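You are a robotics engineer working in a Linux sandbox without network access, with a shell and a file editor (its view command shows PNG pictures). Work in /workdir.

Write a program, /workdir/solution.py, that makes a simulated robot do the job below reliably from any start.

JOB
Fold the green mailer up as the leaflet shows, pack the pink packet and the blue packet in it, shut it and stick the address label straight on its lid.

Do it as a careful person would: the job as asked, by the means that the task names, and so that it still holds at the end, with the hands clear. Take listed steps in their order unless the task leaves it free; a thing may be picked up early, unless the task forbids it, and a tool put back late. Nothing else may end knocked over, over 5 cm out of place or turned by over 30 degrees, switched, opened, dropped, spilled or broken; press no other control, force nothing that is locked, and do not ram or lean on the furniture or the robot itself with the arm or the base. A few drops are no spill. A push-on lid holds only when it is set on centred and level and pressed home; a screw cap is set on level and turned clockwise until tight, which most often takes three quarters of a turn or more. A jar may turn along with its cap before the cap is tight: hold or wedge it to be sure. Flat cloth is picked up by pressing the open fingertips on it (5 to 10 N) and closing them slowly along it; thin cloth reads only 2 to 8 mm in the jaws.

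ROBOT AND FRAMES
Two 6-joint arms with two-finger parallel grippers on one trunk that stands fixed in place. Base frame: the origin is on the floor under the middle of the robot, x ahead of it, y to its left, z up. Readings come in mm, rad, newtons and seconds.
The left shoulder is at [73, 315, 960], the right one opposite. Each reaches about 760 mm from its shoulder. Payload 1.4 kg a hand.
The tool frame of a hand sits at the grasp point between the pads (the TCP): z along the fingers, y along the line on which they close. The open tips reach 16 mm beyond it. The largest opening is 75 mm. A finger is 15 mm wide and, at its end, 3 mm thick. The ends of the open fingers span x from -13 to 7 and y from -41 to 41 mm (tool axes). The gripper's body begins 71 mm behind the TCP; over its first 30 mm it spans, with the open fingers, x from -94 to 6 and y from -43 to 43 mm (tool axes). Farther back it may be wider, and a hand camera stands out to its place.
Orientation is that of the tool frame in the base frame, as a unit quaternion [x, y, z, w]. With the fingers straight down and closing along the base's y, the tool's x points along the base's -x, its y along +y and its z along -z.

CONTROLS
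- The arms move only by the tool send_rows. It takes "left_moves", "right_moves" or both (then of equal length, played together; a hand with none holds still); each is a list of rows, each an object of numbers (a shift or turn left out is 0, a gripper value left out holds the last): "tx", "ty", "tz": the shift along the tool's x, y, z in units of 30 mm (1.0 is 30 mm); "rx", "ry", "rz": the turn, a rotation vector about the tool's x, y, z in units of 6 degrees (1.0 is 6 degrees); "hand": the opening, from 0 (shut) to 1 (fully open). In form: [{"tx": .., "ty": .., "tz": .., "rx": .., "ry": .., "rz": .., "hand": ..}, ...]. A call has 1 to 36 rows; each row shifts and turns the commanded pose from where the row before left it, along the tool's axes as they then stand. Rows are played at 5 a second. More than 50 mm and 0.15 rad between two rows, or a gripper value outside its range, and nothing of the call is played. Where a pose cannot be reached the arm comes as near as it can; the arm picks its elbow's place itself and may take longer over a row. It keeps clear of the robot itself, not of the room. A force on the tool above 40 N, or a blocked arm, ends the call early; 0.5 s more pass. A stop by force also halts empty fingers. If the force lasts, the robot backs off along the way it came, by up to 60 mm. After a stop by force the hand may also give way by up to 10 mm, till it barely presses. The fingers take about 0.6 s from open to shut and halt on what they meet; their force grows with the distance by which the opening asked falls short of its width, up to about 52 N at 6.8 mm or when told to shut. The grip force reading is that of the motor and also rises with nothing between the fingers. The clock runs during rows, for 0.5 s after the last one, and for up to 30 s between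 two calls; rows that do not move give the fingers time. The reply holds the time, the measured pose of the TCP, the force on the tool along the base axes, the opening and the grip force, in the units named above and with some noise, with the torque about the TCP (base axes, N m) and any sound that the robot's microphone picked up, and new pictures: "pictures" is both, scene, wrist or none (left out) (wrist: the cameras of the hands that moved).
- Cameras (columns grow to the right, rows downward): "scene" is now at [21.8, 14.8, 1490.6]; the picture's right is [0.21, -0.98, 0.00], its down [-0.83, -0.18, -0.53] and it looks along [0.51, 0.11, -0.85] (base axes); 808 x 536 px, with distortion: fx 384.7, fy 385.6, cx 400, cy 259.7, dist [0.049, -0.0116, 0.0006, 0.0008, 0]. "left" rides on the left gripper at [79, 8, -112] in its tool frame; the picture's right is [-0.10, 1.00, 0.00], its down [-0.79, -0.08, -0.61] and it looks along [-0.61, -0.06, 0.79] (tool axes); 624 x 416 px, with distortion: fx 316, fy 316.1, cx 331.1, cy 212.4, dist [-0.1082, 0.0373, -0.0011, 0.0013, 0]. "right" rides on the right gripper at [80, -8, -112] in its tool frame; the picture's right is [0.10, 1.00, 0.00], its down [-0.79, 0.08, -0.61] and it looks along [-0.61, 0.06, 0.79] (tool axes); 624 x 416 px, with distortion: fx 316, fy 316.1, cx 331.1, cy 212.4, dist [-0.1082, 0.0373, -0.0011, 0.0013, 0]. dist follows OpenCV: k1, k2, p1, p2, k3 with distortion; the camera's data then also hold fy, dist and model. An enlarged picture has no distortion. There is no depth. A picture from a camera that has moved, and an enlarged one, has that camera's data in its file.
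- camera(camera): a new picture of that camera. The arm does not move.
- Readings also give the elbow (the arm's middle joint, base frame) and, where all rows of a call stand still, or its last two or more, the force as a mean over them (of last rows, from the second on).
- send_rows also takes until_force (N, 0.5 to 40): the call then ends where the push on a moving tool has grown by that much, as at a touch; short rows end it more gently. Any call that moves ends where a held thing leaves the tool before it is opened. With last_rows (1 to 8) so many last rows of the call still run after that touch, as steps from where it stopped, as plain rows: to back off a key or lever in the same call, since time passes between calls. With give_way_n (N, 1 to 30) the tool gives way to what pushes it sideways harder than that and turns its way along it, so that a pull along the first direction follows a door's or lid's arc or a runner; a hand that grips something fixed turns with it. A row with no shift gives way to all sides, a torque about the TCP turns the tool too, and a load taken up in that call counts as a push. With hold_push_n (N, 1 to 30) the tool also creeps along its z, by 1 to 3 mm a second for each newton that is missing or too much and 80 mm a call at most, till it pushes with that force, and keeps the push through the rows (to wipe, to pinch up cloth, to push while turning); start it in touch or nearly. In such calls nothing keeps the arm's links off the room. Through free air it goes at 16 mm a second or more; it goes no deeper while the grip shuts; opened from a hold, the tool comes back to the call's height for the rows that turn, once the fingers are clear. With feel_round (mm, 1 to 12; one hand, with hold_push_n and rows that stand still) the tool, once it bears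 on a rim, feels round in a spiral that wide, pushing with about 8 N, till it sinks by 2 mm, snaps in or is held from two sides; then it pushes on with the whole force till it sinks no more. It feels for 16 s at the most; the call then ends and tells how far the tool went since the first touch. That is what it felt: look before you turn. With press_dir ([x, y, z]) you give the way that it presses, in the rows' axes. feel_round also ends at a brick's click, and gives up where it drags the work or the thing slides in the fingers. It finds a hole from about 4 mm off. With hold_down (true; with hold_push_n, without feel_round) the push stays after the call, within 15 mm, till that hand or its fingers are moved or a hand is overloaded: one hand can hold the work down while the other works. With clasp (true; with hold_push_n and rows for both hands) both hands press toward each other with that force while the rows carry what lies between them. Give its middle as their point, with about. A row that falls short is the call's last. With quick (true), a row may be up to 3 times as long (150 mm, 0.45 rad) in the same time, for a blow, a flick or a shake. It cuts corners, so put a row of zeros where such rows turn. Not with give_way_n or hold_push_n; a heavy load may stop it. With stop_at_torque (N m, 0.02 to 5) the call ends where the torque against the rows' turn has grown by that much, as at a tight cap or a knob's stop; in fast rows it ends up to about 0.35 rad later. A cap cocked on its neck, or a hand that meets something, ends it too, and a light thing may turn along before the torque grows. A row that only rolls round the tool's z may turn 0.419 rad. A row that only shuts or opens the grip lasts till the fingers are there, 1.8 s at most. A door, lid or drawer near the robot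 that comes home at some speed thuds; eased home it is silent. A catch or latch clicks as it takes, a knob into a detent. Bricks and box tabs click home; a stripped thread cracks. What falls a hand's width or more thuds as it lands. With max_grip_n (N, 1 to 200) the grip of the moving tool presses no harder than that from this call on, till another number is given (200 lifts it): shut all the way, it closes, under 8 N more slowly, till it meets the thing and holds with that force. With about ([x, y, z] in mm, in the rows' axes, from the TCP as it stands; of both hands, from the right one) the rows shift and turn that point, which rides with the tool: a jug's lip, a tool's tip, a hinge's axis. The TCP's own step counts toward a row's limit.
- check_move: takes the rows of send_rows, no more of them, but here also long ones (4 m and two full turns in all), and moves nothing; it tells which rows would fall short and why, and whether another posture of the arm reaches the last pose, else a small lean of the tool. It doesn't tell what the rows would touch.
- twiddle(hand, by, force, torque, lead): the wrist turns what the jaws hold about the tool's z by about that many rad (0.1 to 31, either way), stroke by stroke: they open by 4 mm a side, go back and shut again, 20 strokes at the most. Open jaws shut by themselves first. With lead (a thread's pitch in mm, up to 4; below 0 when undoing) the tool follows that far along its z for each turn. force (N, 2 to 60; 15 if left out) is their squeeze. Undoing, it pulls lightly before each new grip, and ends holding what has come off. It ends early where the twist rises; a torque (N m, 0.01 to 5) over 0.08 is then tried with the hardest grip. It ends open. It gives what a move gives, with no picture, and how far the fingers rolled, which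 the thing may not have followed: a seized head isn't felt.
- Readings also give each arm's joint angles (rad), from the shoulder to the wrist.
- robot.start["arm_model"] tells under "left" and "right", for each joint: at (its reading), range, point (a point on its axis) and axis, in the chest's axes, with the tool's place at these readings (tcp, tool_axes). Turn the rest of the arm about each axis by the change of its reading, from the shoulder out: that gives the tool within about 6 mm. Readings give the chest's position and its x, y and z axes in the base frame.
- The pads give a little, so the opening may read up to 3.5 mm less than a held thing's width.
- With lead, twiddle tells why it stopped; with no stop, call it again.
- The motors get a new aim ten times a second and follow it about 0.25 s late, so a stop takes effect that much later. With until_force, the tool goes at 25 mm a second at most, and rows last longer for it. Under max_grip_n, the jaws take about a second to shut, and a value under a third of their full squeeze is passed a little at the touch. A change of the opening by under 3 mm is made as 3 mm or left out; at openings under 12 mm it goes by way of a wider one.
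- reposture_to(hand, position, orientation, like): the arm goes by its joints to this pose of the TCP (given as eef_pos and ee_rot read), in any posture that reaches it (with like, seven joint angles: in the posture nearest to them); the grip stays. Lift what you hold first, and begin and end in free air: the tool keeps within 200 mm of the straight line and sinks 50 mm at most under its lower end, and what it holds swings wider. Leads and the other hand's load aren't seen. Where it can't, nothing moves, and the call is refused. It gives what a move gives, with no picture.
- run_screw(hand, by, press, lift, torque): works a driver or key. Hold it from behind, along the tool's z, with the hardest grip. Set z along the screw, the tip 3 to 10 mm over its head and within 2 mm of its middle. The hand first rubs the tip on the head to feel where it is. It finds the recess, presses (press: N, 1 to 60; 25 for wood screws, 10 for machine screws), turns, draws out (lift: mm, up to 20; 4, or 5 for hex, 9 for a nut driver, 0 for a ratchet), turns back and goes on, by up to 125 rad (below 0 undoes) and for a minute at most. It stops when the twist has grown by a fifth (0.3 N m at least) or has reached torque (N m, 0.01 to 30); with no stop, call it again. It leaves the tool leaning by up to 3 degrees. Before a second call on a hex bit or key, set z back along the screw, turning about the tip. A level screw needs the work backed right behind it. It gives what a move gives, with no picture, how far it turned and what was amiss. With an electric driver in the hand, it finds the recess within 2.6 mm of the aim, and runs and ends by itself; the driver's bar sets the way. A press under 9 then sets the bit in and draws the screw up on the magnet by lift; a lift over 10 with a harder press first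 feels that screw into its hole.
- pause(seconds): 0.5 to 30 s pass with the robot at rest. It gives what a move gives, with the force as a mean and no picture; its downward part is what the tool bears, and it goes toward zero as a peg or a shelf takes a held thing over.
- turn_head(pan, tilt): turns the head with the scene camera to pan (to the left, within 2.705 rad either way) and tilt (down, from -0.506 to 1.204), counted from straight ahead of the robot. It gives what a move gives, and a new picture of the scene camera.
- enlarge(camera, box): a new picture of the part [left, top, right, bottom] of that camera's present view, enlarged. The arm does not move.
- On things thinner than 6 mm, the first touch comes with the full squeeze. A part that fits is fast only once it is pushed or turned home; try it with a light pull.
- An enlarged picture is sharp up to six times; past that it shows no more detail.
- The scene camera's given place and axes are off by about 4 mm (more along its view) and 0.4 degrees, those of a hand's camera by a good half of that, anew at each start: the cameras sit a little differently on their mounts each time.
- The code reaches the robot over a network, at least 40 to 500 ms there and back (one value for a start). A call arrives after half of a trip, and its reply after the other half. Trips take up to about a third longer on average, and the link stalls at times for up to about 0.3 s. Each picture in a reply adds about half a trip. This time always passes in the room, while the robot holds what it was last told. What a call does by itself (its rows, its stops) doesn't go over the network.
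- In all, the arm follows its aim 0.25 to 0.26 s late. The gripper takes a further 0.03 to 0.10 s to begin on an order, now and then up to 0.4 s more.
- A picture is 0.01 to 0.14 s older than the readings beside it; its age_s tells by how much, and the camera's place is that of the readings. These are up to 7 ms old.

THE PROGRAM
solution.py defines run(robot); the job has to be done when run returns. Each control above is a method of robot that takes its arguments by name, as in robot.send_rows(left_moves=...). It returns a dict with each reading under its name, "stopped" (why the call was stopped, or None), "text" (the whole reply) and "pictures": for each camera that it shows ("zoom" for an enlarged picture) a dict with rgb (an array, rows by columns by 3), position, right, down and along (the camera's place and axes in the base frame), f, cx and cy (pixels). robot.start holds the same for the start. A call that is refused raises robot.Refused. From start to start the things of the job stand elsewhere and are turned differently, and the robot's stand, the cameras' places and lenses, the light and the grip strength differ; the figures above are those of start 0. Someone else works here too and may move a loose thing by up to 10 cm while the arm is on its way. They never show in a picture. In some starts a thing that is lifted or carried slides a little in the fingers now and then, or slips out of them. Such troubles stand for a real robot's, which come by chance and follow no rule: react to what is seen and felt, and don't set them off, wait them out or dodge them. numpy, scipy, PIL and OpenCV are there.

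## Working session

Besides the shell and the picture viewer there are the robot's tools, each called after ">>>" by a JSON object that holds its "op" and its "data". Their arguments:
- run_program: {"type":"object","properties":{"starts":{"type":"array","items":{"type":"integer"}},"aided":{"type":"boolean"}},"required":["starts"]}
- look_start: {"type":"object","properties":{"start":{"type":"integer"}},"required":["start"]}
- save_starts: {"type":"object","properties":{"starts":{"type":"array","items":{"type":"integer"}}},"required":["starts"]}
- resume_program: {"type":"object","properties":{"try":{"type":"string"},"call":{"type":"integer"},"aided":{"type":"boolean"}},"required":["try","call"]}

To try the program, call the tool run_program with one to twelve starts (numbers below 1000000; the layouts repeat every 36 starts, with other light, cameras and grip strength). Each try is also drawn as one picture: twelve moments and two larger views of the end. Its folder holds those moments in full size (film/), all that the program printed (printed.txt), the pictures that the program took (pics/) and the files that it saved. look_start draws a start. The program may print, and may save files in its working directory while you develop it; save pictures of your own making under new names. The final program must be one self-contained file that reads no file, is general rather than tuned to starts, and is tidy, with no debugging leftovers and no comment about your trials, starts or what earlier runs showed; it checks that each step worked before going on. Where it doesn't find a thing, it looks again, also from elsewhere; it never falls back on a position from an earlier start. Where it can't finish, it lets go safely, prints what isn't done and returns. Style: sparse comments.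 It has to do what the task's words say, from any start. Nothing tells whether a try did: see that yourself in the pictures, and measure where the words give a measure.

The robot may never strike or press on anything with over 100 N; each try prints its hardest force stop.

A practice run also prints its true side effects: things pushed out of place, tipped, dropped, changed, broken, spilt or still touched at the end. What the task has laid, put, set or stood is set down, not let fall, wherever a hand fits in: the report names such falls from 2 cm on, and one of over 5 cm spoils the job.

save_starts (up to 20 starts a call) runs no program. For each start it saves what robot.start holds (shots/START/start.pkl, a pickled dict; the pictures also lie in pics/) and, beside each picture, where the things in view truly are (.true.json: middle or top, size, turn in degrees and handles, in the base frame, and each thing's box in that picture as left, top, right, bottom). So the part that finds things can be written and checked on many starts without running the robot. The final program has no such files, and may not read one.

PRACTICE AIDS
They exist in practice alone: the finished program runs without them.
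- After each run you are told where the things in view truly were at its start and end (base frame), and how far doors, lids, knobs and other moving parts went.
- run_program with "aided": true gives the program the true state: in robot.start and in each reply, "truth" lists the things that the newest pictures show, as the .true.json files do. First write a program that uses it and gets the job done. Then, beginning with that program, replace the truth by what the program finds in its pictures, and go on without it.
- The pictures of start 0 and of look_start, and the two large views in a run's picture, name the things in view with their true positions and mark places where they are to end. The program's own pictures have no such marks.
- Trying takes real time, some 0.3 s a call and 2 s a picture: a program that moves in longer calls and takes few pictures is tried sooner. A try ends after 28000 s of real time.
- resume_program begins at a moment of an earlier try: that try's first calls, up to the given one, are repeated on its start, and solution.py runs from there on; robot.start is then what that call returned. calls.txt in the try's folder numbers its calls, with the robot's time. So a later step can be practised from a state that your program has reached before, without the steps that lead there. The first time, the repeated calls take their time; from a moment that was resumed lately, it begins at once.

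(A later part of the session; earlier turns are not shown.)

```bash
cd /workdir && cat src/core.py src/blank.py
```

```text
import math
import re
from collections import namedtuple
from functools import lru_cache, partial

import cv2
import numpy as np
from scipy.optimize import least_squares
from scipy.sparse.csgraph import dijkstra
from scipy.spatial import ConvexHull
from scipy.spatial.transform import Rotation

TABLE = 740.0
DOWN = np.diag([-1.0, 1.0, -1.0])
Q_LOW = np.array([-2.58, -1.535, 0.035, -1.535, 0.035, -2.059])
Q_HIGH = np.array([3.01, 2.059, 3.054, 1.535, 3.106, 2.059])
LAG = np.radians([0.17, 0.5, 0.36, 0.23, 0.34, 0.3])
STIFFNESS = np.array([80.0, 80.0, 80.0, 10.0, 10.0, 10.0])
FLEX = np.radians([0.04, 0.04, 0.04, 0.33, 0.35, 0.1])
TIP = np.array([1.0, 0.0, 14.5])
UP = np.array([0.0, 0.0, 1.0])
NONE = np.zeros(3)
WIDEST = 75.0


class Failed(Exception):
    pass


def sin(degrees):
    return math.sin(math.radians(degrees))


def cos(degrees):
    return math.cos(math.radians(degrees))


def cross(a, b):
    return np.array([a[1] * b[2] - a[2] * b[1], a[2] * b[0] - a[0] * b[2], a[0] * b[1] - a[1] * b[0]])


def unit(v):
    v = np.asarray(v, float)
    return v / np.linalg.norm(v, axis=-1, keepdims=True)


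def rot_x(a):
    c, s = math.cos(a), math.sin(a)
    return np.array([[1, 0, 0], [0, c, -s], [0, s, c]])


def rot_y(a):
    c, s = math.cos(a), math.sin(a)
    return np.array([[c, 0, s], [0, 1, 0], [-s, 0, c]])


def rot_z(a):
    c, s = math.cos(a), math.sin(a)
    return np.array([[c, -s, 0], [s, c, 0], [0, 0, 1]])


def rot_exp(v):
    return cv2.Rodrigues(np.asarray(v, float))[0]


def rot_log(R):
    return Rotation.from_matrix(R).as_rotvec()


def frame(R=None, p=(0, 0, 0)):
    T = np.eye(4)
    if R is not None:
        T[:3, :3] = R
    T[:3, 3] = p
    return T


def inverse(T):
    return frame(T[:3, :3].T, -T[:3, :3].T @ T[:3, 3])


def apply(T, p):
    return np.asarray(p, float) @ T[:3, :3].T + T[:3, 3]


def nudge(x, about=(0, 0, 0)):
    R = rot_exp(x[3:6])
    return frame(R, x[:3] + np.asarray(about) - R @ about)


def shifted(T, d):
    return frame(T[:3, :3], T[:3, 3] + d)


def blend(A, B, s):
    R = A[:3, :3] @ rot_exp(s * rot_log(A[:3, :3].T @ B[:3, :3]))
    return frame(R, A[:3, 3] + s * (B[:3, 3] - A[:3, 3]))


def gap(A, B):
    c = (np.trace(A[:3, :3].T @ B[:3, :3]) - 1) / 2
    return np.linalg.norm(B[:3, 3] - A[:3, 3]), math.acos(min(1.0, max(-1.0, c)))


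def wrap(a):
    return (a + math.pi) % (2 * math.pi) - math.pi


def attitude(yaw=0.0, pitch=0.0, roll=0.0):
    """Fingers down at zero; pitch swings them along the heading, roll to its left (degrees)."""
    return rot_z(math.radians(yaw)) @ rot_y(-math.radians(pitch)) @ rot_x(math.radians(roll)) @ DOWN


class Arm:
    """Kinematics of one arm, with the errors between its readings and its true pose."""

    def __init__(self, name):
        self.name = name
        self.side = 1 if name == "left" else -1
        self.shoulder = np.array([60.0, 300.0 * self.side, 960.0])
        self.offset = np.zeros(6)
        self.base = np.eye(4)
        self.mount = np.eye(4)
        self.trim = np.zeros(6)
        self.way = np.zeros(6)
        self.lead = np.zeros(6)
        self.grip = 1.0
        self.q = self.aim = self.sent = None

    def links(self, q):
        s = self.side
        yaw = rot_z(-s * q[0])
        shoulder = self.shoulder + yaw @ [20, 0, 0]
        elbow = shoulder + yaw @ rot_y(q[1]) @ [0, 0, 264]
        wrist = elbow + yaw @ rot_y(q[1] + q[2]) @ [-60, 0, 245]
        R = yaw @ rot_y(q[1] + q[2] + q[3] - math.pi)
        knuckle = wrist - 74 * R[:, 2]
        R = R @ rot_x(s * (q[4] - math.pi / 2)) @ rot_z(s * q[5]) @ DOWN
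        return frame(R, knuckle + R @ [44, 0, 166.3]), np.array([shoulder, elbow, wrist, knuckle])

    def joints_for(self, T):
        s = self.side
        d = apply(T, [-44, 0, -166.3]) - self.shoulder
        heading = math.atan2(d[1], d[0])
        M = rot_z(-heading) @ T[:3, :3] @ DOWN
        tilt = math.atan2(M[0, 2], M[2, 2])
        r = math.hypot(d[0], d[1]) - 20 + 74 * math.sin(tilt)
        z = d[2] + 74 * math.cos(tilt)
        reach, fore = math.hypot(r, z), math.hypot(245, 60)
        bend = math.acos(max(-1.0, min(1.0, (reach ** 2 - 264 ** 2 - fore ** 2) / (2 * 264 * fore))))
        q2 = math.atan2(r, z) - math.atan2(fore * math.sin(bend), 264 + fore * math.cos(bend))
        q3 = bend + math.atan2(60, 245)
        return np.array([-s * heading, q2, q3, tilt + math.pi - q2 - q3,
                         math.pi / 2 - s * math.asin(M[1, 2]), s * math.atan2(M[1, 0], M[1, 1])])

    def sag(self, q):
        T, (shoulder, elbow, wrist, knuckle) = self.links(q)
        out = np.array([math.cos(q[0]), -self.side * math.sin(q[0]), 0])
        mass = apply(T, [-35, 0, -105])
        lever = mass - knuckle
        weight = np.array([-lever[1], lever[0], 0]) * 0.00687
        turn = cross([-out[1], out[0], 0], wrist - knuckle) * self.side / 74
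        g = np.array([0, (5.5 * elbow + 16.5 * wrist + 3.4 * knuckle + 6.9 * mass - 32.3 * shoulder) @ out / 1000 + 1.4,
                      0, (5.6 * knuckle + 6.87 * mass - 12.47 * wrist) @ out / 1000,
                      weight @ turn, -self.side * weight @ T[:3, 2]])
        return np.radians(g * [0, 0.04, 0, 0.33, 0.35, 0.1] + np.tanh(g / 0.03) * [0, 0, 0, 0.09, 0.05, 0.15])

    def true_pose(self, q, way=0.0):
        return self.base @ self.links(q + self.offset + self.sag(q) - [0.0023 * way, 0, 0, 0, 0, 0])[0]

    def solve(self, T):
        q = self.joints_for(inverse(self.base) @ T) - self.offset
        return q - self.sag(q)

    def levers(self, q, at=TIP):
        """Joint torques (N m) per newton at a tool point."""
        T, (shoulder, elbow, wrist, knuckle) = self.links(q)
        s, p = self.side, apply(T, at)
        across = np.array([s * math.sin(q[0]), math.cos(q[0]), 0])
        axes = [[0, 0, -s], across, across, across, s * cross(across, wrist - knuckle) / 74, -s * T[:3, 2]]
        return cross(np.transpose(axes), (p - [self.shoulder, shoulder, elbow, wrist, knuckle, knuckle]).T).T / 1000

    def lean(self, q, force, at=TIP):
        """How far the command must lead the joints for the tool point to exert this force."""
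        return self.levers(q, at) @ force * (1 / STIFFNESS + FLEX)

    def exerted(self, at=TIP):
        """The force that a tool point exerts, judged by how far the joints trail their command."""
        trail = (self.joints_for(self.sent) - self.q) / LAG
        return np.linalg.lstsq(self.levers(self.q, at) / (STIFFNESS * LAG)[:, None], trail, rcond=None)[0]

    def shortfall(self, at=TIP):
        """The further force at a tool point that would bring it to its goal."""
        return np.linalg.solve(self.give(at) + np.eye(3), self.miss(at))

    def give(self, at=TIP):
        """How far (mm) a tool point yields to each newton."""
        J = self.levers(self.q, at)
        return 1000 * J.T @ (J / STIFFNESS[:, None])

    def miss(self, at=TIP):
        return apply(self.goal, at) - apply(self.pose, at)

    def slack(self, q):
        """Distance (rad) to the nearest joint limit or to the stretched elbow."""
        return min((q - Q_LOW).min(), (Q_HIGH - q).min(), q[2] - 0.4)

    def check(self, qs):
        worst = min(qs, key=self.slack)
        if self.slack(worst) < -0.02:
            raise Failed(f"the {self.name} arm does not reach (joints {np.round(worst, 2).tolist()})")
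        return qs

    @property
    def pose(self):
        load = (self.aim + self.lead - self.q) * STIFFNESS * self.lead.any()
        return self.true_pose(self.q - FLEX * load, self.way[0])

    @property
    def goal(self):
        return self.true_pose(self.aim)


class Body:
    """The robot, commanded in true poses."""

    clicks = 0

    def __init__(self, robot):
        self.robot = robot
        self.left, self.right = self.arms = Arm("left"), Arm("right")
        self.take(robot.start)
        for arm in self.arms:
            self.resync(arm)

    def take(self, reply):
        self.reply = reply
        self.clicks += str(reply.get("heard")).count("click")
        for arm in self.arms:
            n = arm.name
            if n + "_eef_pos" not in reply:
                continue
            arm.read = frame(Rotation.from_quat(reply[n + "_ee_rot"]).as_matrix(), reply[n + "_eef_pos"])
            arm.q = np.array(reply[n + "_joint angles"])[[0, 1, 3, 4, 5, 6]]
            arm.force = np.array(reply.get(n + "_mean force", reply[n + "_wrist_force"]))
            arm.opening = reply[n + "_opening"]
        return reply

    def resync(self, arm):
        arm.sent, arm.aim, arm.trim, arm.lead = arm.read.copy(), arm.q.copy(), np.zeros(6), np.zeros(6)

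    def rows(self, arm, steps):
        out = []
        for q, grip, lead in steps:
            arm.way = np.clip(arm.way + (q - arm.aim) / 0.004, -1, 1)
            arm.trim = arm.trim * np.exp(-np.abs(q - arm.aim) / 0.05)
            arm.aim, arm.lead = q, lead
            T = arm.links(q + arm.trim + LAG * arm.way + lead)[0]
            step = inverse(arm.sent) @ T
            arm.sent = T
            values = np.r_[step[:3, 3] / 30, np.degrees(rot_log(step[:3, :3])) / 6]
            row = dict(zip(("tx", "ty", "tz", "rx", "ry", "rz"), values.tolist()))
            if grip is not None:
                row["hand"] = arm.grip = float(grip)
            out.append(row)
        return out

    def parted(self, paths, grips, leads):
        """Each arm's (joints, grip, lead) row by row, with long steps cut up."""
        n = len(next(iter(paths.values())))
        steps = {a: [(a.aim, None, a.lead)] for a in paths}
        for i in range(n):
            ends = {a: (qs[i], leads[a][i] if a in leads else a.lead) for a, qs in paths.items()}
            starts = {a: steps[a][-1] for a in paths}
            sizes = [gap(a.links(starts[a][0] + starts[a][2])[0], a.links(q + lead)[0]) for a, (q, lead) in ends.items()]
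            swings = [np.abs(q - starts[a][0]).max() / 0.2 for a, (q, _) in ends.items()]
            parts = math.ceil(max(1, *swings, *(max(d / 36, turn / 0.11) for d, turn in sizes)))
            for arm, (q, lead) in ends.items():
                q0, _, lead0 = starts[arm]
                grip = grips[arm][i] if np.ndim(grips.get(arm)) else grips.get(arm)
                steps[arm] += [(q0 + (q - q0) * k / parts, grip, lead0 + (lead - lead0) * k / parts)
                               for k in range(1, parts + 1)]
        return {a: rows[1:] for a, rows in steps.items()}

    def play(self, paths, grips=None, leads=None, **options):
        """Play joint paths of equal length, one per arm."""
        steps = self.parted(paths, grips or {}, leads or {})
        for i in range(0, len(next(iter(steps.values()))), 36):
            moves = {a.name + "_moves": self.rows(a, rows[i:i + 36]) for a, rows in steps.items()}
            reply = self.take(self.robot.send_rows(**moves, **options))
            if reply["stopped"] or "out of reach" in reply["text"]:
                for arm in paths:
                    self.resync(arm)
                # Card that eases between open jaws ends a call like a lost load; the rest is played on.
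                eased = re.search(r"row (\d+).*held thing", reply["text"])
                if not eased:
                    return False
                rest = {arm: list(zip(*rows[i + int(eased[1]) - 1:])) for arm, rows in steps.items()}
                return self.play(*({arm: parts[k] for arm, parts in rest.items()} for k in range(3)), **options)
        return True

    def push(self, arm, poses, force, at=TIP, step=30.0, rows=4, grip=None):
        """Follow the poses while the force exerted at the tool point goes over to this one."""
        qs = self.line(arm, poses, step, 0.1) if poses else [arm.aim]
        qs += qs[-1:] * (rows - len(qs))
        share = [min(1.0, (i + 1) / rows) for i in range(len(qs))]
        leads = [(1 - s) * arm.lead + s * arm.lean(q, np.asarray(force, float), at) for q, s in zip(qs, share)]
        return self.play({arm: qs}, {arm: grip}, {arm: leads})

    def steer(self, arm, poses, forces, at=TIP, grip=None):
        """Follow the poses, one a row, exerting these forces at the tool point."""
        qs = [arm.solve(T) for T in poses]
        arm.check(qs)
        return self.play({arm: qs}, {arm: grip}, {arm: [arm.lean(q, f, at) for q, f in zip(qs, forces)]})

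    def stride(self, arm, T, force, at=TIP, rows=2, grip=None):
        """Go over to this pose and this force at the tool point in a few rows."""
        q, = arm.check([arm.solve(T)])
        lead, shares = arm.lean(q, np.asarray(force, float), at), np.arange(1, rows + 1) / rows
        return self.play({arm: [arm.aim + s * (q - arm.aim) for s in shares]}, {arm: grip},
                         {arm: [arm.lead + s * (lead - arm.lead) for s in shares]})

    def line(self, arm, poses, step, turn):
        """Joint path through the poses in straight pieces."""
        out, last = [], arm.goal
        for T in poses:
            d, a = gap(last, T)
            n = max(1, math.ceil(max(d / step, a / turn)))
            out += [arm.solve(blend(last, T, (i + 1) / n)) for i in range(n)]
            last = T
        return arm.check(out)

    def move(self, arm, poses, step=30.0, turn=0.12, grip=None, **options):
        poses = [poses] if isinstance(poses, np.ndarray) else poses
        return self.play({arm: self.line(arm, poses, step, turn)}, {arm: grip}, **options)

    def sweep(self, arm, q, start=None):
        """Joint path that is straight in joint space."""
        start = arm.aim if start is None else start
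        n = max(1, math.ceil(np.abs(q - start).max() / 0.1))
        while True:
            qs = [start + (q - start) * i / n for i in range(n + 1)]
            poses = [arm.links(k)[0] for k in qs]
            if all(d < 38 and a < 0.115 for d, a in map(gap, poses, poses[1:])):
                return qs[1:]
            n += 1 + n // 6

    def swing(self, targets, grips=None):
        paths = {a: self.sweep(a, q) for a, q in targets.items()}
        n = max(map(len, paths.values()))
        return self.play({a: p + p[-1:] * (n - len(p)) for a, p in paths.items()}, grips)

    def hold(self, arm, rows=1, grip=None, **options):
        return self.play({arm: [arm.aim] * rows}, {arm: grip}, **options)

    def settle(self, *arms, tolerance=1.0, tries=4):
        """Work the joints against their friction until the free hands stand where they were sent."""
        for _ in range(tries):
            late = [a for a in arms if gap(a.true_pose(a.q), a.goal)[0] > tolerance]
            if not late:
                break
            for arm in late:
                miss = arm.aim - arm.q
                off, way = np.abs(miss) > 0.0012, np.sign(miss)
                further = off & (arm.way * way > 0.9)
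                arm.trim = np.clip(np.where(further, arm.trim + 0.8 * miss, arm.trim * np.where(off, 0.5, 1)), -0.02, 0.02)
                arm.way = np.where(off, way, arm.way)
            self.play({a: [a.aim] for a in late})


def aimed(point, z, x, at=TIP):
    """Pose with the fingers along z, the camera side toward x and the tool point `at` on point."""
    z = unit(z)
    x = unit(np.asarray(x, float) - np.dot(x, z) * z)
    R = np.column_stack([x, cross(z, x), z])
    return frame(R, np.asarray(point, float) - R @ at)
def mirrored(points):
    return [(-u, v) for u, v in points][::-1]


def symmetric(points):
    return points + mirrored(points)


def blank_panels():
    """Panels by name: parent, a point on the crease, the direction away from it, and the outline."""
    ear = [(85.4, 62.7), (136, 62.7), (139.5, 65.6), (139.5, 104.3), (115.3, 118), (85.4, 120.5)]
    panels = {
        "base": (None, (0, 0), (0, 0), symmetric([(88.5, -59), (88.5, 59)])),
        "front": ("base", (0, -59), (0, -1),
                  symmetric([(5.2, -113.1), (9.1, -117), (10.5, -122.2), (85.4, -122.2), (85.4, -59)])),
        "back": ("base", (0, 59), (0, 1), symmetric([(85.4, 59), (85.4, 122)])),
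        "lid": ("back", (0, 122), (0, 1), symmetric([(77.3, 122), (77.3, 236.4)])),
        "tuck": ("lid", (0, 236.4), (0, 1),
                 symmetric([(72, 236.4), (72, 271.5), (70.2, 279.8), (65.8, 286.9), (59, 291.8), (50.5, 293.4)])),
    }
    right = {
        "front ear": ("front", 85.4, [(u, -v) for u, v in ear][::-1]),
        "back ear": ("back", 85.4, ear),
        "wing": ("lid", 77.3, [(77.3, 124), (93.7, 130.8), (104, 138.4), (117, 152.8), (130.7, 173.5),
                               (130.7, 211.6), (77.3, 229.6)]),
        "outer": ("base", 88.5, [(88.5, -60.1), (151.3, -60.1), (151.3, 60.1), (88.5, 60.1)]),
        "top": ("outer", 151.3, [(151.3, -56.1), (158, -56.1), (158, 56.1), (151.3, 56.1)]),
        "inner": ("top", 158, [(158, -56), (219.1, -53), (219.1, 53), (158, 56)]),
    }
    for s in (1, -1):
        for name, (parent, u, outline) in right.items():
            parent = (parent, s) if parent in right else parent
            panels[name, s] = (parent, (s * u, 0), (s, 0), outline if s > 0 else mirrored(outline))
    return panels


PANELS = blank_panels()
CARD = 3.0


@lru_cache(4096)
def creased(name, angle):
    _, point, away, _ = PANELS[name]
    return nudge(np.array([0, 0, 0, away[1], -away[0], 0]) * math.radians(angle), np.array([*point, CARD / 2]))


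def panel_pose(name, angles):
    """A panel's move from its place in the flat blank, for crease angles in degrees."""
    parent = PANELS[name][0]
    return panel_pose(parent, angles) @ creased(name, angles.get(name, 0.0)) if parent else np.eye(4)


def folded(angles):
    return {name: panel_pose(name, angles) for name in PANELS}


def crease_line(name, angles):
    """A point on a crease, and the axis about which it folds."""
    _, point, away, _ = PANELS[name]
    T = panel_pose(name, angles)
    return apply(T, [*point, CARD / 2]), T[:3, :3] @ [away[1], -away[0], 0]


@lru_cache(None)
def panel_size(name):
    """A panel's length along its crease, and its width from there."""
    _, point, away, outline = PANELS[name]
    out = (np.array(outline) - point) @ away
    return np.ptp(np.array(outline)[out < 0.1] @ away[::-1]), out.max()


def crease_moment(name, angle, rest):
    """The moment (N mm) that holds a crease at this angle."""
    spring = max(12.0, 0.44 * abs(angle) + 5, 0.8 * abs(rest) + 9)
    ears = np.interp(angle, [135, 143], [0, 250]) if name in ("front", "back") else 0
    return ears + 1.35 * panel_size(name)[0] * min(1.0, max(-1.0 if rest < 10 else -0.2, (angle - rest) / spring))


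def sprung_back(angle):
    return math.copysign(max(0.0, 0.56 * abs(angle) - 5), angle)
```

```bash
cd /workdir && cat src/shape.py src/plan.py src/mover.py
```

```text
def block(x, y, z):
    return np.array([[a, b, c] for a in x for b in y for c in z], float)


def strung(p, q, pitch):
    return np.linspace(p, q, int(np.linalg.norm(np.subtract(q, p)) / pitch) + 2)


def thinned(points, pitch):
    return points[np.sort(np.unique((points / pitch).round(), axis=0, return_index=True)[1])]


class Shape:
    """Convex solids, known by their faces and by points along their edges."""

    def __init__(self, *solids, pitch=22.0):
        self.solids = solids
        hulls = [ConvexHull(corners) for corners in solids]
        faces = [np.unique(hull.equations.round(4), axis=0) for hull in hulls]
        self.faces = np.concatenate(faces)
        self.ends = np.cumsum([0] + [len(f) for f in faces])
        edges = [strung(*hull.points[[s[i], s[i - 1]]], pitch) for hull in hulls for s in hull.simplices for i in range(3)]
        self.points = np.concatenate([*solids, thinned(np.concatenate(edges), pitch)])

    def distances(self, points):
        """Each solid's distance from the nearest of the points."""
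        heights = self.faces[:, :3] @ points.T + self.faces[:, 3:]
        return np.array([heights[a:b].max(0).min() for a, b in zip(self.ends, self.ends[1:])])


FINGER = np.r_[block((-5, 6.5), (0, 2.5), [14.5]), block((-89, 24), (0, 30), [-50]), block((-89, 10), (0, 30), [-70])]
HAND_BODY = [block((-94, 8), (-43, 43), (-101, -71)), block((-76, -12), (-32, 32), (-200, -100)),
             block((62, 102), (-26, 26), (-135, -100)), block((-10, 70), (-8, 8), (-140, -125))]
TRUNK = [block((-100, 160), (-470, 470), (855, 900)), block((-100, 115), (-95, 95), (500, 1500))]


@lru_cache(None)
def hand_shape(opening):
    finger = FINGER + [0, opening / 2, 0]
    return Shape(finger, finger * [1, -1, 1], *HAND_BODY)


def panel_points(outline, pitch=7.0):
    outline = np.array(outline, np.float32)
    (u0, v0), (u1, v1) = outline.min(0), outline.max(0)
    inner = [(u, v) for u in np.arange(u0, u1, 3 * pitch) for v in np.arange(v0, v1, 3 * pitch)
             if cv2.pointPolygonTest(outline, (float(u), float(v)), False) > 0]
    rim = np.concatenate([strung(p, q, pitch)[1:] for p, q in zip(outline, np.roll(outline, 1, 0))])
    points = np.r_[rim, np.reshape(inner, (-1, 2))]
    return np.c_[points, np.full(len(points), CARD / 2)]


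PANEL_POINTS = {name: panel_points(panel[3]) for name, panel in PANELS.items()}


@lru_cache(256)
def card_points(angles, without=()):
    return np.concatenate([apply(T, PANEL_POINTS[name]) for name, T in folded(dict(angles)).items() if name not in without])
# A hand's part in a step: it exerts force at its point `at` and may touch the panels `on` or the card within `near` of it.
# It is kept on course along the first `free` of its axes and follows the card along the others.
Touch = namedtuple("Touch", "pose opening force at on axes free near", defaults=(0.0, NONE, TIP, (), np.eye(3), 0, 0))
Stage = namedtuple("Stage", "hands place angles")


def turn(axis, degrees):
    return rot_exp(math.radians(degrees) * unit(axis))


def leaning(right, back, spin, side=1):
    """Fingers down in the mailer's axes, the wrist leaning right and back, the camera spun from the front to the right."""
    down = np.array([[0.0, -1, 0], [-1, 0, 0], [0, 0, -1]])
    return rot_y(math.radians(side * right)) @ rot_x(-math.radians(back)) @ rot_z(math.radians(side * spin)) @ down


def posed(R, point, at=TIP):
    return frame(R, np.asarray(point, float) - R @ at)


def backed(touch, shift, **changes):
    return touch._replace(**{"pose": shifted(touch.pose, shift), "force": NONE, "free": 0, **changes})


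def carried(touch, move):
    return touch._replace(pose=move @ touch.pose, force=move[:3, :3] @ touch.force, axes=touch.axes @ move[:3, :3].T)


def limbs(arm, q):
    """The hand's pose and points along the arm."""
    T, joints = arm.links(q + arm.offset)
    _, elbow, wrist, knuckle = apply(arm.base, joints)
    return arm.base @ T, np.array([knuckle, wrist, 0.75 * wrist + 0.25 * elbow, (wrist + elbow) / 2, elbow])


def apart(one, two):
    spare = [np.linalg.norm(one[2][:, None] - two[2], axis=2).min() - 145]
    for (shape, T, _), (other, U, limb) in ((one, two), (two, one)):
        spare += [shape.distances(apply(inverse(T) @ U, other.points)).min() - 15, shape.distances(apply(inverse(T), limb)).min() - 70]
    return min(spare)


def margins(stage, room):
    """Spare distances (mm) from joint limits, the table, the room, the card and the other hand."""
    angles = tuple(stage.angles.items())
    card = apply(stage.place, card_points(angles))
    out = {"card room": room.distances(card[::2]).min() + 5, "card table": card[:, 2].min() - TABLE + 20}
    real, sent = [], []
    for arm, touch in stage.hands.items():
        q, shape, back = arm.solve(touch.pose), hand_shape(4 * round(touch.opening / 4)), inverse(touch.pose)
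        reached, limb = limbs(arm, q)
        points = apply(touch.pose, shape.points)
        pressed = q + arm.lean(q, touch.force, touch.at) if touch.force.any() else q
        slack = 100 * min(arm.slack(q), arm.slack(pressed))
        short = gap(reached, touch.pose)[0] if q[2] + arm.offset[2] < 0.25 else 0
        near = shape.distances(apply(back, card))
        if touch.on or touch.near:
            others = apply(back @ stage.place, card_points(angles, touch.on))
            near[:2] = shape.distances(others[((others - touch.at) ** 2).sum(1) > touch.near ** 2])[:2]
        out[arm.name + " joints"] = min(slack, slack * math.sin(q[4]), 100 * math.sin(q[4]) - 17) - short
        out[arm.name + " table"] = points[shape.points[:, 2] < -45, 2].min() - TABLE - CARD
        out[arm.name + " room"] = min(room.distances(points).min(), room.distances(limb).min() - 45)
        out[arm.name + " fingers"] = 2 * near[:2].min()
        out[arm.name + " card"] = min(near[2:].min(), np.linalg.norm(card[::6, None] - limb, axis=2).min() - 45)
        real.append((shape, touch.pose, limb))
        sent.append(real[-1] if pressed is q else (shape, *limbs(arm, pressed)))
    if len(real) == 2:
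        out["hands"] = apart(*real)
        out["commands"] = apart(*sent) + 5 if any(t.force.any() for t in stage.hands.values()) else out["hands"] + 5
    return out


def choose(make, room, ranges, others=(), wanted=15.0, tries=4):
    """The settings, each given as (liked, low, high), that leave the most room in the stages that make(*settings) gives."""
    liked, low, high = np.array(ranges, float).T
    span = high - low

    def spare(x):
        return np.array([m for stage in make(*(low + (x - 1) * span)) for m in margins(stage, room).values()])

    def misfit(x):
        lack = np.maximum(wanted - spare(x), 0)
        return np.r_[lack * np.sqrt(1 + np.minimum(lack, 2 * wanted) / 4), 12 * (x - 1 - (liked - low) / span)]

    random = np.random.default_rng(0)
    starts = [1 + (np.array(guess) - low) / span for guess in (liked, *others)]
    best = None
    for i in range(len(starts) + tries - 1):
        x = starts[i] if i < len(starts) else min(1 + random.random((15, len(span))), key=lambda x: (misfit(x) ** 2).sum())
        fit = least_squares(misfit, np.clip(x, 1.001, 1.999), bounds=(1, 2), diff_step=0.004, max_nfev=20, ftol=0.02, xtol=0.003)
        if best is None or fit.cost < best.cost:
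            best, least = fit, spare(fit.x).min()
        if least > wanted / 2:
            break
    return low + (best.x - 1) * span, least
class Mover(Body):
    """Moves the hands among the things on the table."""

    def __init__(self, robot):
        super().__init__(robot)
        self.place, self.angles, self.things = np.eye(4), dict.fromkeys(PANELS, 0.0), {}
        self.furnish()

    def furnish(self):
        self.room = Shape(*TRUNK, *self.things.values(), pitch=500)

    def hand(self, side):
        return self.right if side > 0 else self.left

    def stage(self, hands, angles=None, place=None):
        return Stage(hands, self.place if place is None else place, {**self.angles, **(angles or {})})

    def plan(self, what, make, ranges, others=(), ways=((),)):
        """The best of the ways, each a tuple of first arguments for make, followed by its settings."""
        found = []
        for way in ways:
            settings, least = choose(partial(make, *way), self.room, ranges, others)
            found.append((least, [*way, *settings]))
            if least > 8:
                break
        least, settings = max(found, key=lambda f: f[0])
        self.planned(what, make, settings)
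        if least < -4:
            raise Failed(f"there is no room to {what}")
        return settings

    def resting(self, arm):
        return Touch(posed(attitude(-15 * arm.side, 20), [330, 330 * arm.side, 1000]))

    def route(self, arm, touch, wanted=15.0):
        """Joint positions by which the arm gets to the pose, as clear of everything as may be."""
        other = self.hand(arm.side)
        opening = max(touch.opening, arm.grip * WIDEST)

        def spare(q):
            hands = {arm: Touch(arm.true_pose(q), opening), other: Touch(other.goal, other.grip * WIDEST)}
            return np.array([m for name, m in margins(self.stage(hands), self.room).items() if "joints" not in name])

        ends = [arm.goal, touch.pose]
        poses = [shifted(T, d) for T in ends for k in (50, 120, 200) for d in (k * UP, -k * T[:3, 2], k * unit([-0.3, arm.side, 1]))]
        poses += [shifted(blend(*ends, 0.5), [x, y * arm.side, z]) for x, y, z in ((0, 0, 120), (0, 120, 80), (-80, 60, 160))]
        nodes = [arm.aim, arm.solve(touch.pose)] + [q for q in map(arm.solve, poses + [self.resting(arm).pose]) if arm.slack(q) > 0.03]
        needed = np.minimum(wanted, np.minimum(spare(nodes[0]), spare(nodes[1])) - 2)
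        cost = np.linalg.norm((np.array(nodes)[:, None] - nodes) * [2, 2, 2, 1, 1, 1], axis=2) + 0.05
        tried = set()
        while True:
            before, way = dijkstra(cost, indices=0, return_predecessors=True)[1], [1]
            while way[0]:
                way.insert(0, before[way[0]])
            new = [leg for leg in zip(way, way[1:]) if leg not in tried]
            if not new:
                return [nodes[i] for i in way]
            for i, j in new:
                along = np.linspace(nodes[i], nodes[j], int(cost[i, j] / 0.09) + 3)
                cost[i, j] = cost[j, i] = cost[i, j] + max(0, max((needed - spare(q)).max() for q in along))
                tried |= {(i, j), (j, i)}

    def travel(self, arm, touch):
        way = self.route(arm, touch)
        path = [q for start, end in zip(way, way[1:]) for q in self.sweep(arm, end, start)]
        grips = np.where(np.arange(len(path)) < len(path) // 2, arm.grip, touch.opening / WIDEST)
        if not self.play({arm: arm.check(path)}, {arm: grips}, {arm: np.zeros((len(path), 6))}):
            raise Failed(f"the {arm.name} arm was stopped on its way")

    def glide(self, *steps, step=15.0, rows=1, **options):
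        """Take the hands through these touches in straight lines, with their forces and openings."""
        arms = list(steps[0])
        paths, grips, leads = ({arm: [] for arm in arms} for _ in range(3))
        last = {arm: (arm.goal, arm.grip, arm.lead) for arm in arms}
        for hands in steps:
            sizes = [gap(last[arm][0], hands[arm].pose) for arm in arms]
            jaws = max(abs(t.opening - last[arm][1] * WIDEST) * t.force.any() for arm, t in hands.items())
            n = max(rows, *(math.ceil(max(d / step, a / 0.1, jaws / 6)) for d, a in sizes))
            for arm in arms:
                touch, (T, grip, lead) = hands[arm], last[arm]
                last[arm] = touch.pose, touch.opening / WIDEST, arm.lean(arm.solve(touch.pose), touch.force, touch.at)
                for s in np.arange(1, n + 1) / n:
                    paths[arm] += arm.check([arm.solve(blend(T, touch.pose, s))])
                    grips[arm].append(min(1.0, max(0.0, grip + s * (last[arm][1] - grip))))
                    leads[arm].append(lead + s * (last[arm][2] - lead))
        if not self.play(paths, grips, leads, **options):
            raise Failed("a hand was stopped")

    def guide(self, steps, limit=5.0, give=5.0, tolerance=4.0):
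        """Take the hands through these touches, pressing harder or less as they lag or run ahead."""
        slip = {arm: np.zeros(3) for arm in steps[0]}
        extra = {arm: np.zeros(3) for arm in steps[0]}
        for hands in steps:
            last = hands is steps[-1]
            for attempt in range(6 if last else 3):
                self.glide({arm: t._replace(pose=shifted(t.pose, slip[arm] @ t.axes), force=t.force + extra[arm] @ t.axes)
                            for arm, t in hands.items()}, rows=1 if attempt else 2)
                lags = []
                for arm, t in hands.items():
                    miss, free = t.axes @ (apply(t.pose, t.at) - apply(arm.pose, t.at)), t.axes[:t.free]
                    lag = miss[:t.free] + slip[arm][:t.free]
                    slip[arm][t.free:] = np.clip(-miss[t.free:], -give, give)
                    more = 0.8 * np.linalg.solve(free @ arm.give(t.at) @ free.T + np.eye(t.free), lag) + 0.04 * lag
                    extra[arm][:t.free] = np.clip(extra[arm][:t.free] + more, -limit, limit)
                    lags.append(np.linalg.norm(lag))
                    self.trace(arm, t, miss, extra[arm])
                if max(lags) < (2.0 if last else tolerance):
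                    break
            if max(lags) > 15:
                raise Failed("the card does not follow the hand")

    def approach(self, arm, touch, away):
        """Bring the hand to the touch from that far away, without its force."""
        self.travel(arm, backed(touch, away))
        self.glide({arm: backed(touch, 4 * unit(away) if touch.force.any() else NONE)})
        self.settle(arm, tries=2)

    def press(self, hands):
        (arm, touch), = hands.items()
        self.approach(arm, touch, 45 * UP)
        self.glide({arm: touch}, rows=4)

    def leave(self, arm, away, opening=None):
        touch = Touch(arm.goal, arm.grip * WIDEST)
        steps = [touch, touch] if arm.lead.any() else []
        if opening is not None:
            touch = touch._replace(opening=opening)
            steps += [touch] * 3
        self.glide(*[{arm: t} for t in steps + [backed(touch, away)]], step=20)
```

```bash
cd /workdir && cat src/fold.py
```

```text
def gripping(u, v, heading, camera=1):
    """Fingers flat on both faces of the unfolded blank, their tips at (u, v)."""
    return aimed([u, v, CARD / 2], [cos(heading), sin(heading), 0], [camera * sin(heading), -camera * cos(heading), 0])


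def tipped(point, axis, degrees):
    return nudge(np.r_[NONE, math.radians(degrees) * unit(axis)], np.array(point, float))


def rested(place, angles):
    return shifted(place, UP * (TABLE + CARD / 2 - apply(place, card_points(tuple(angles.items())))[:, 2].min()))


PIN = [(20, -10, 45), (35, 15, 55), (0, -40, 30), (90, -20, 130)]
# The three crease angles of a side wall; the hand's lean and opening; its push on the card and toward the box.
ROLL = [(40, 0, 0, 55, 0, 0.8, 0), (58, 2, 1, 55, 0, 1.3, 0), (76, 3, 2, 55, 0, 1.5, 0), (90, 6, 5, 55, 0, 2.2, 0),
        (91, 8, 7, 55, 70, 2.3, 0), (92, 18, 15, 50, 70, 3.2, 0), (89, 30, 25, 45, 70, 3.4, -0.5), (85, 42, 35, 40, 70, 3.6, -0.3),
        (83, 54, 45, 34, 68, 3.8, 0), (83, 63, 55, 26, 60, 4.0, 1), (84, 70, 65, 18, 50, 4.0, 2.5), (86, 76, 72, 10, 38, 4.0, 3.5)]


class Folder(Mover):
    def nudging(self, angles, panel, along, depth, R, opening=0.0, finger=0, free=1, moments=None):
        """A fingertip on a panel's outer face, `depth` in from its edge, holding its crease at that angle."""
        angles = {**self.angles, **angles}
        _, crease, away, _ = PANELS[panel]
        T = panel_pose(panel, angles)
        out, normal = T[:3, :2] @ away, T[:3, 2]
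        edge = apply(T, [*(crease + np.multiply(away, panel_size(panel)[1]) + along * np.abs(away[::-1])), 0])
        flanks = np.concatenate([(FINGER[4:8] * [1, s, 1] - TIP) @ R.T for s in ([finger] if finger else [1, -1])])
        ride = np.clip(np.arctan2(flanks @ normal, flanks @ out).max(), 0, 1.2) if R[:, 2] @ out < 0 else 0
        corner = 5.5 * abs(R[:, 0] @ normal) + (1.2 if finger else 2.5) * abs(R[:, 1] @ normal)
        tip = edge - depth * (math.cos(ride) * out + math.sin(ride) * normal) - corner * normal
        contact = edge if ride else tip
        moments = {panel: crease_moment(panel, angles[panel], self.angles[panel]), **(moments or {})}
        levers = np.array([cross(axis, contact - point) for point, axis in (crease_line(name, angles) for name in moments)])
        force = np.linalg.solve(levers.T @ levers + 60 * np.eye(3), levers.T @ list(moments.values()))
        at, turned = TIP + [0, finger * (opening / 2 + 1.2), 0], self.place[:3, :3]
        axes = np.array([normal, out, cross(normal, out)]) @ turned.T
        return Touch(self.place @ posed(R, tip, at), opening, turned @ force, at, (), axes, free, depth + 10)

    def pinch(self, arm):
        self.hold(arm, 1, 0, max_grip_n=200)
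        if not 1.0 < arm.opening < 5.0:
            raise Failed(f"the {arm.name} hand did not get hold of the card")

    def pinning(self, side, u, right, back, spin):
        pose = self.place @ posed(leaning(right, back, spin, side), [side * u, 0, CARD + 2])
        return {self.hand(side): Touch(pose, force=-20 * UP, near=25)}

    def front_grip(self, place, angles, u, slant, side=1):
        pose = place @ panel_pose("front", {**self.angles, **angles}) @ gripping(side * u, -82, 90 + side * slant, side)
        return Touch(pose, at=apply(inverse(pose) @ place, [side * u, -59, 0]), on=("front", ("front ear", side)))

    def grasp(self, arm, touch, away, opening=40):
        self.approach(arm, backed(touch, NONE, opening=opening), away)
        self.pinch(arm)

    def raise_front(self):
        left, right = self.arms

        def pushed(angle, u, lean, back, *pin):
            touch = self.nudging({"front": angle}, "front", u, np.interp(angle, [35, 60], [8, 15]), leaning(lean, back, 90), 28, 1)
            held = Touch(self.place @ posed(leaning(*pin, -1), [-18, 32, CARD + 2]), force=-20 * UP, near=25)
            return self.stage({right: touch, left: held}, {"front": angle})

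        rest = self.angles["front"]
        settings = self.plan("raise the front wall", lambda *s: [pushed(a, *s) for a in (rest, 90, 158)], [(35, 10, 55), (25, 0, 45), (-30, -45, -25)] + PIN[1:])
        first = pushed(rest, *settings).hands
        self.travel(right, self.resting(right))
        self.press({left: first[left]})
        self.approach(right, backed(first[right], -10 * self.place[:3, 1]), 45 * UP)
        self.glide({right: first[right]}, step=4)
        self.guide([{right: pushed(a, *settings).hands[right]} for a in (*range(22, 143, 12), 150, 158) if a > rest])
        self.snap("front", "right")
        self.robot.pause(seconds=18)
        self.angles.update({"front": 93, ("front ear", 1): -22, ("front ear", -1): -22})
        free = backed(pushed(85, *settings).hands[right], NONE)
        self.glide({right: pushed(128, *settings).hands[right]}, {right: free}, {right: backed(free, -45 * free.pose[:3, 2])}, rows=3)
        self.leave(left, 80 * UP)

    def raise_back(self, target):
        left, right = self.arms
        start, broken = self.place, 30.0

        def lifting(angle, u, slant, *pin):
            place, angles = start @ tipped([0, 59, CARD / 2], [-1, 0, 0], angle), {"back": angle, "front": min(self.angles["front"], 104 - angle)}
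            grip = self.front_grip(place, angles, u, slant)
            force = place[:3, 2] * (crease_moment("back", angle, 0) / 118 + 0.2)
            held = Touch(start @ posed(leaning(*pin, -1), [-45, 76, CARD + 2]), force=-14 * UP, near=25)
            return self.stage({right: grip._replace(force=force, axes=place[:3, [2, 1, 0]].T, free=1), left: held}, angles, place)

        def both(place, angles, u, slant, v, skew, loaded=False):
            angles = {**self.angles, **angles}
            lid = place @ panel_pose("lid", angles) @ gripping(-60, v, -skew)
            crease = apply(inverse(lid) @ place, crease_line("lid", angles)[0] + [u, 0, 0])
            wall = (place @ panel_pose("back", angles))[:3, [2, 1, 0]].T
            bend, unbend = crease_moment("back", angles["back"], broken), crease_moment("lid", angles["lid"], 0)
            pushes = [(bend - unbend) / 63, min(-bend / 118 - 0.5, (bend - unbend) / 63 * cos(angles["back"]))]
            force = np.linalg.lstsq([wall[0], place[:3, 2]], pushes, rcond=None)[0] * loaded
            counter = -force * [1, 1, angles["back"] < 80] - loaded * UP * (angles["back"] >= 80)
            return self.stage({left: Touch(lid, 0, force, crease, ("lid", ("wing", -1)), wall, 1),
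                               right: self.front_grip(place, angles, u, slant)._replace(force=counter, axes=place[:3, [1, 0, 2]].T, free=1)},
                              angles, place)

        def taking(tilt, roll, yaw, pull, sag, *grips):
            R = turn(UP, yaw) @ turn([0, 1, 0], roll) @ turn([-1, 0, 0], tilt + 0.8 * roll + broken)
            angles = {**self.angles, "front": 85 - sag, "back": broken}
            return both(rested(target @ posed(R, [0, -59 - pull, 0], [0, -59, 0]), angles), angles, *grips)

        def bending(angle, *grips):
            return both(target, {"front": np.interp(angle, [95, 157], [82, 66]), "back": angle, "lid": np.interp(angle, [95, 157], [0, -50])}, *grips, loaded=True)

        def lowering(share, take, *grips):
            angles = {**self.angles, "front": 82, "back": 80}
            angles = {name: angle + share * (angles[name] - angle) for name, angle in take.angles.items()}
            return both(rested(blend(take.place, target, share), angles), angles, *grips, loaded=True)

        def stages(*settings):
            take, grips = taking(*settings), settings[5:]
            wide = take.hands[left]._replace(opening=WIDEST)
            eased = both(target, {"back": 92, "lid": -22}, *grips)
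            out = backed(eased.hands[left], -85 * eased.hands[left].pose[:3, 2], opening=WIDEST)
            return [take._replace(hands={**take.hands, left: t}) for t in (wide, backed(wide, -85 * take.place[:3, 0]))] + [
                lowering(0.35, take, *grips), lowering(0.7, take, *grips), bending(110, *grips), bending(157, *grips), eased._replace(hands={left: out})]

        settings = self.plan("raise the back wall", stages, [
            (5, -5, 30), (15, 0, 35), (0, -40, 40), (0, -60, 100), (15, 0, 30), (10, -30, 50), (25, -10, 45), (180, 160, 205), (20, -10, 40)])
        grips = settings[5:]
        pin = self.plan("break the back crease", lambda *s: [lifting(a, *grips[:2], *s) for a in (0, 58)], [(40, 15, 60), (0, -30, 40), (60, -30, 130)])
        flat = lifting(0, *grips[:2], *pin).hands
        self.grasp(right, flat[right], -60 * flat[right].pose[:3, 2])
        self.press({left: flat[left]})
        self.guide([{right: lifting(a, *grips[:2], *pin).hands[right]} for a in (8, 18, 28, 38, 48, 58)], limit=3)
        self.snap("broken")
        self.glide(*[{right: backed(lifting(a, *grips[:2], *pin).hands[right], NONE)} for a in (48, 39, broken)])
        rests, eased, take = self.angles, lifting(broken, *grips[:2], *pin), taking(*settings)
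        self.place, self.angles = eased.place, eased.angles
        self.leave(left, -90 * flat[left].pose[:3, 2])
        self.travel(left, self.resting(left))
        self.glide({right: take.hands[right]._replace(force=0.4 * UP)})
        self.settle(right, tries=1)
        self.place, self.angles = take.place, take.angles
        self.snap("lifted")
        self.grasp(left, take.hands[left], -85 * take.place[:3, 0], WIDEST)
        self.place, self.angles = target, rests
        self.glide(*[lowering(share, take, *grips).hands for share in np.linspace(0.1, 1, 10)])
        self.snap("down")
        self.guide([bending(angle, *grips).hands for angle in (90, 104, 118, 130, 140, 149, 157)])
        self.snap("bent")
        self.robot.pause(seconds=18)
        self.angles.update({"back": 92, "lid": -22, ("back ear", 1): -22, ("back ear", -1): -22})
        rest = both(target, {}, *grips).hands
        self.glide(rest, rows=8)
        self.leave(left, -85 * rest[left].pose[:3, 2], WIDEST)
        self.leave(right, 65 * UP, 30)

    def fold_ear(self, wall, side, holder):
        arm, ear, way = self.hand(side), (wall + " ear", side), 1 if wall == "back" else -1
        start = self.angles[ear]

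        def touch(angle, right, back, spin, swing):
            R = turn(UP, -side * way * swing * (1 - angle / 145)) @ leaning(right, back, spin, side)
            push = self.nudging({ear: angle, wall: upright(angle)}, ear, way * 81, 17, R)
            return push._replace(force=0.85 * push.force - UP * np.interp(angle, [60, 110], [0, 1.2]))

        def upright(angle):
            return np.interp(angle, [0, 60], [self.angles[wall], 90])

        def stages(*settings):
            first = touch(start, *settings)
            return [self.stage({arm: backed(first, 30 * first.axes[1] - 10 * first.axes[0]), **holder})] + [
                self.stage({arm: touch(a, *settings), **holder}, {ear: a, wall: upright(a)}) for a in (start, 40, 90, 145)]

        settings = self.plan("fold an ear", stages, [(45, 25, 72), (-10, -35, 35), (-40, -100, 130), (0, -30, 30)], [(50, 0, -80, 0), (65, 0, 20, 0)])
        first = touch(start, *settings)
        self.approach(arm, backed(first, -10 * first.axes[0]), 30 * first.axes[1])
        self.guide([{arm: touch(angle, *settings)} for angle in np.linspace(start, 145, 11)[1:]], limit=3)
        self.robot.pause(seconds=6)
        self.snap("ear", arm.name)
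        self.angles[ear] = 82
        last = touch(62, *settings)
        self.glide(*[{arm: touch(angle, *settings)} for angle in (125, 105, 85)], {arm: backed(last, NONE)},
                   {arm: backed(last, -30 * last.pose[:3, 2])})

    def fold_ears(self, side):
        self.travel(self.hand(side), self.resting(self.hand(side)))
        holder = self.pinning(-side, *self.plan("hold the base", lambda *s: [self.stage(self.pinning(-side, *s))], PIN))
        self.press(holder)
        self.look()
        for wall in ("back", "front"):
            self.fold_ear(wall, side, holder)
        self.leave(self.hand(-side), 70 * UP)

    def rock(self, side):
        """Bend a side flap up by tipping the box onto it."""
        arm = self.hand(side)

        def rocked(angle, u, slant, wall=self.angles["front"]):
            place = self.place @ tipped([side * 88.5, 0, CARD / 2], [0, side, 0], angle)
            grip = self.front_grip(place, {"front": wall}, u, slant, side)
            edge = apply(inverse(grip.pose) @ self.place, [side * 135, -50, 0])
            return self.stage({arm: grip._replace(force=-UP * min(4.5, angle / 4), at=edge)}, {("outer", side): angle}, place)

        settings = self.plan("tip the box", lambda *s: [rocked(a, *s) for a in (0, 55)], [(0, -45, 45), (-10, -35, 25)])
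        level = rocked(0, *settings).hands[arm]
        self.travel(self.hand(-side), self.resting(self.hand(-side)))
        self.grasp(arm, level, -60 * level.pose[:3, 2], 30)
        self.glide(*[rocked(angle, *settings).hands for angle in (11, 22, 33, 44, 55, 55)])
        self.snap("rocked")
        self.glide(*[{arm: backed(rocked(angle, *settings).hands[arm], NONE)} for angle in (44, 33, 22, 11, 0)], rocked(0, *settings, 92).hands)
        self.angles["outer", side] = sprung_back(55)
        self.leave(arm, 65 * UP, 30)

    def roll_side(self, side):
        arm = self.hand(side)
        outer, top, inner = (("outer", side), ("top", side), ("inner", side))
        self.travel(arm, self.resting(arm))

        def rolled(wall, strip, fold, lean, opening, push, inward, v, back, *pin):
            angles = {outer: wall, top: strip, inner: fold}
            touch = self.nudging(angles, inner, v, 22, leaning(lean, back, 0, side), opening, side, 1 + (strip > 25))
            touch = touch._replace(force=push * touch.axes[0] - inward * side * self.place[:3, 0])
            return self.stage({arm: touch, **self.pinning(-side, *pin)}, angles)

        course = [(self.angles[outer], 0, 0, 55, 0, 0, 0)] + ROLL
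        settings = self.plan("roll a side wall", lambda *s: [rolled(*course[i], *s) for i in (0, 5, 8, 10, 12)], [(-5, -25, 10), (-20, -45, -5)] + PIN)
        self.press(self.pinning(-side, *settings[2:]))
        self.look()
        steps = [{arm: rolled(*state, *settings).hands[arm]} for state in course]
        first = steps[0][arm]
        self.approach(arm, backed(first, -8 * first.axes[0]), 45 * side * self.place[:3, 0])
        self.guide(steps[1:6], limit=1)
        self.snap("up", arm.name)
        self.guide(steps[6:10], limit=3)
        self.snap("over", arm.name)
        self.guide(steps[10:], limit=3)
        self.snap("rolled", arm.name)
        self.lock_side(side, *settings[:2])
        self.angles.update({outer: 90, top: 90, inner: 90, ("front ear", side): 90, ("back ear", side): 90})
        self.snap("left", arm.name)
        self.leave(self.hand(-side), 70 * UP)

    def lock_side(self, side, v, back):
        """Squeeze the rolled flap into a double wall, ease its tabs over the floor and press them into their slots."""
        arm = self.hand(side)

        def squeezing(lean, lift):
            return {arm: Touch(self.place @ posed(leaning(lean, back, 0, side), [side * 90, v, 26], TIP - [0, side * 4.5, 0]), 0, lift * UP)}

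        def over(u, height, opening=0, push=0):
            return {arm: Touch(self.place @ posed(leaning(0, back, 0, side), [side * u, v, height]), opening, -push * UP)}

        self.clicks = 0
        self.glide(squeezing(0, -1), rows=6)
        for lean in (16, 22, 28):
            self.glide(squeezing(lean, 4), squeezing(0, -1), rows=5)
            if arm.opening < 11:
                break
        self.snap("squeezed", arm.name)
        if not 6 < arm.opening < 12:
            raise Failed("a side wall does not close")
        self.glide(squeezing(0, 0), over(85, 26, 22), over(85, 78, 22), over(82.5, 78), over(82.5, 72), rows=3)
        self.settle(arm)
        self.glide(over(82.5, 68, 0, 8), over(82.5, 68, 0, 19), rows=4)
        self.glide(over(82.5, 70), over(82.5, 125), rows=3)
        if not self.clicks:
            raise Failed("the tabs of a side wall did not click")
```

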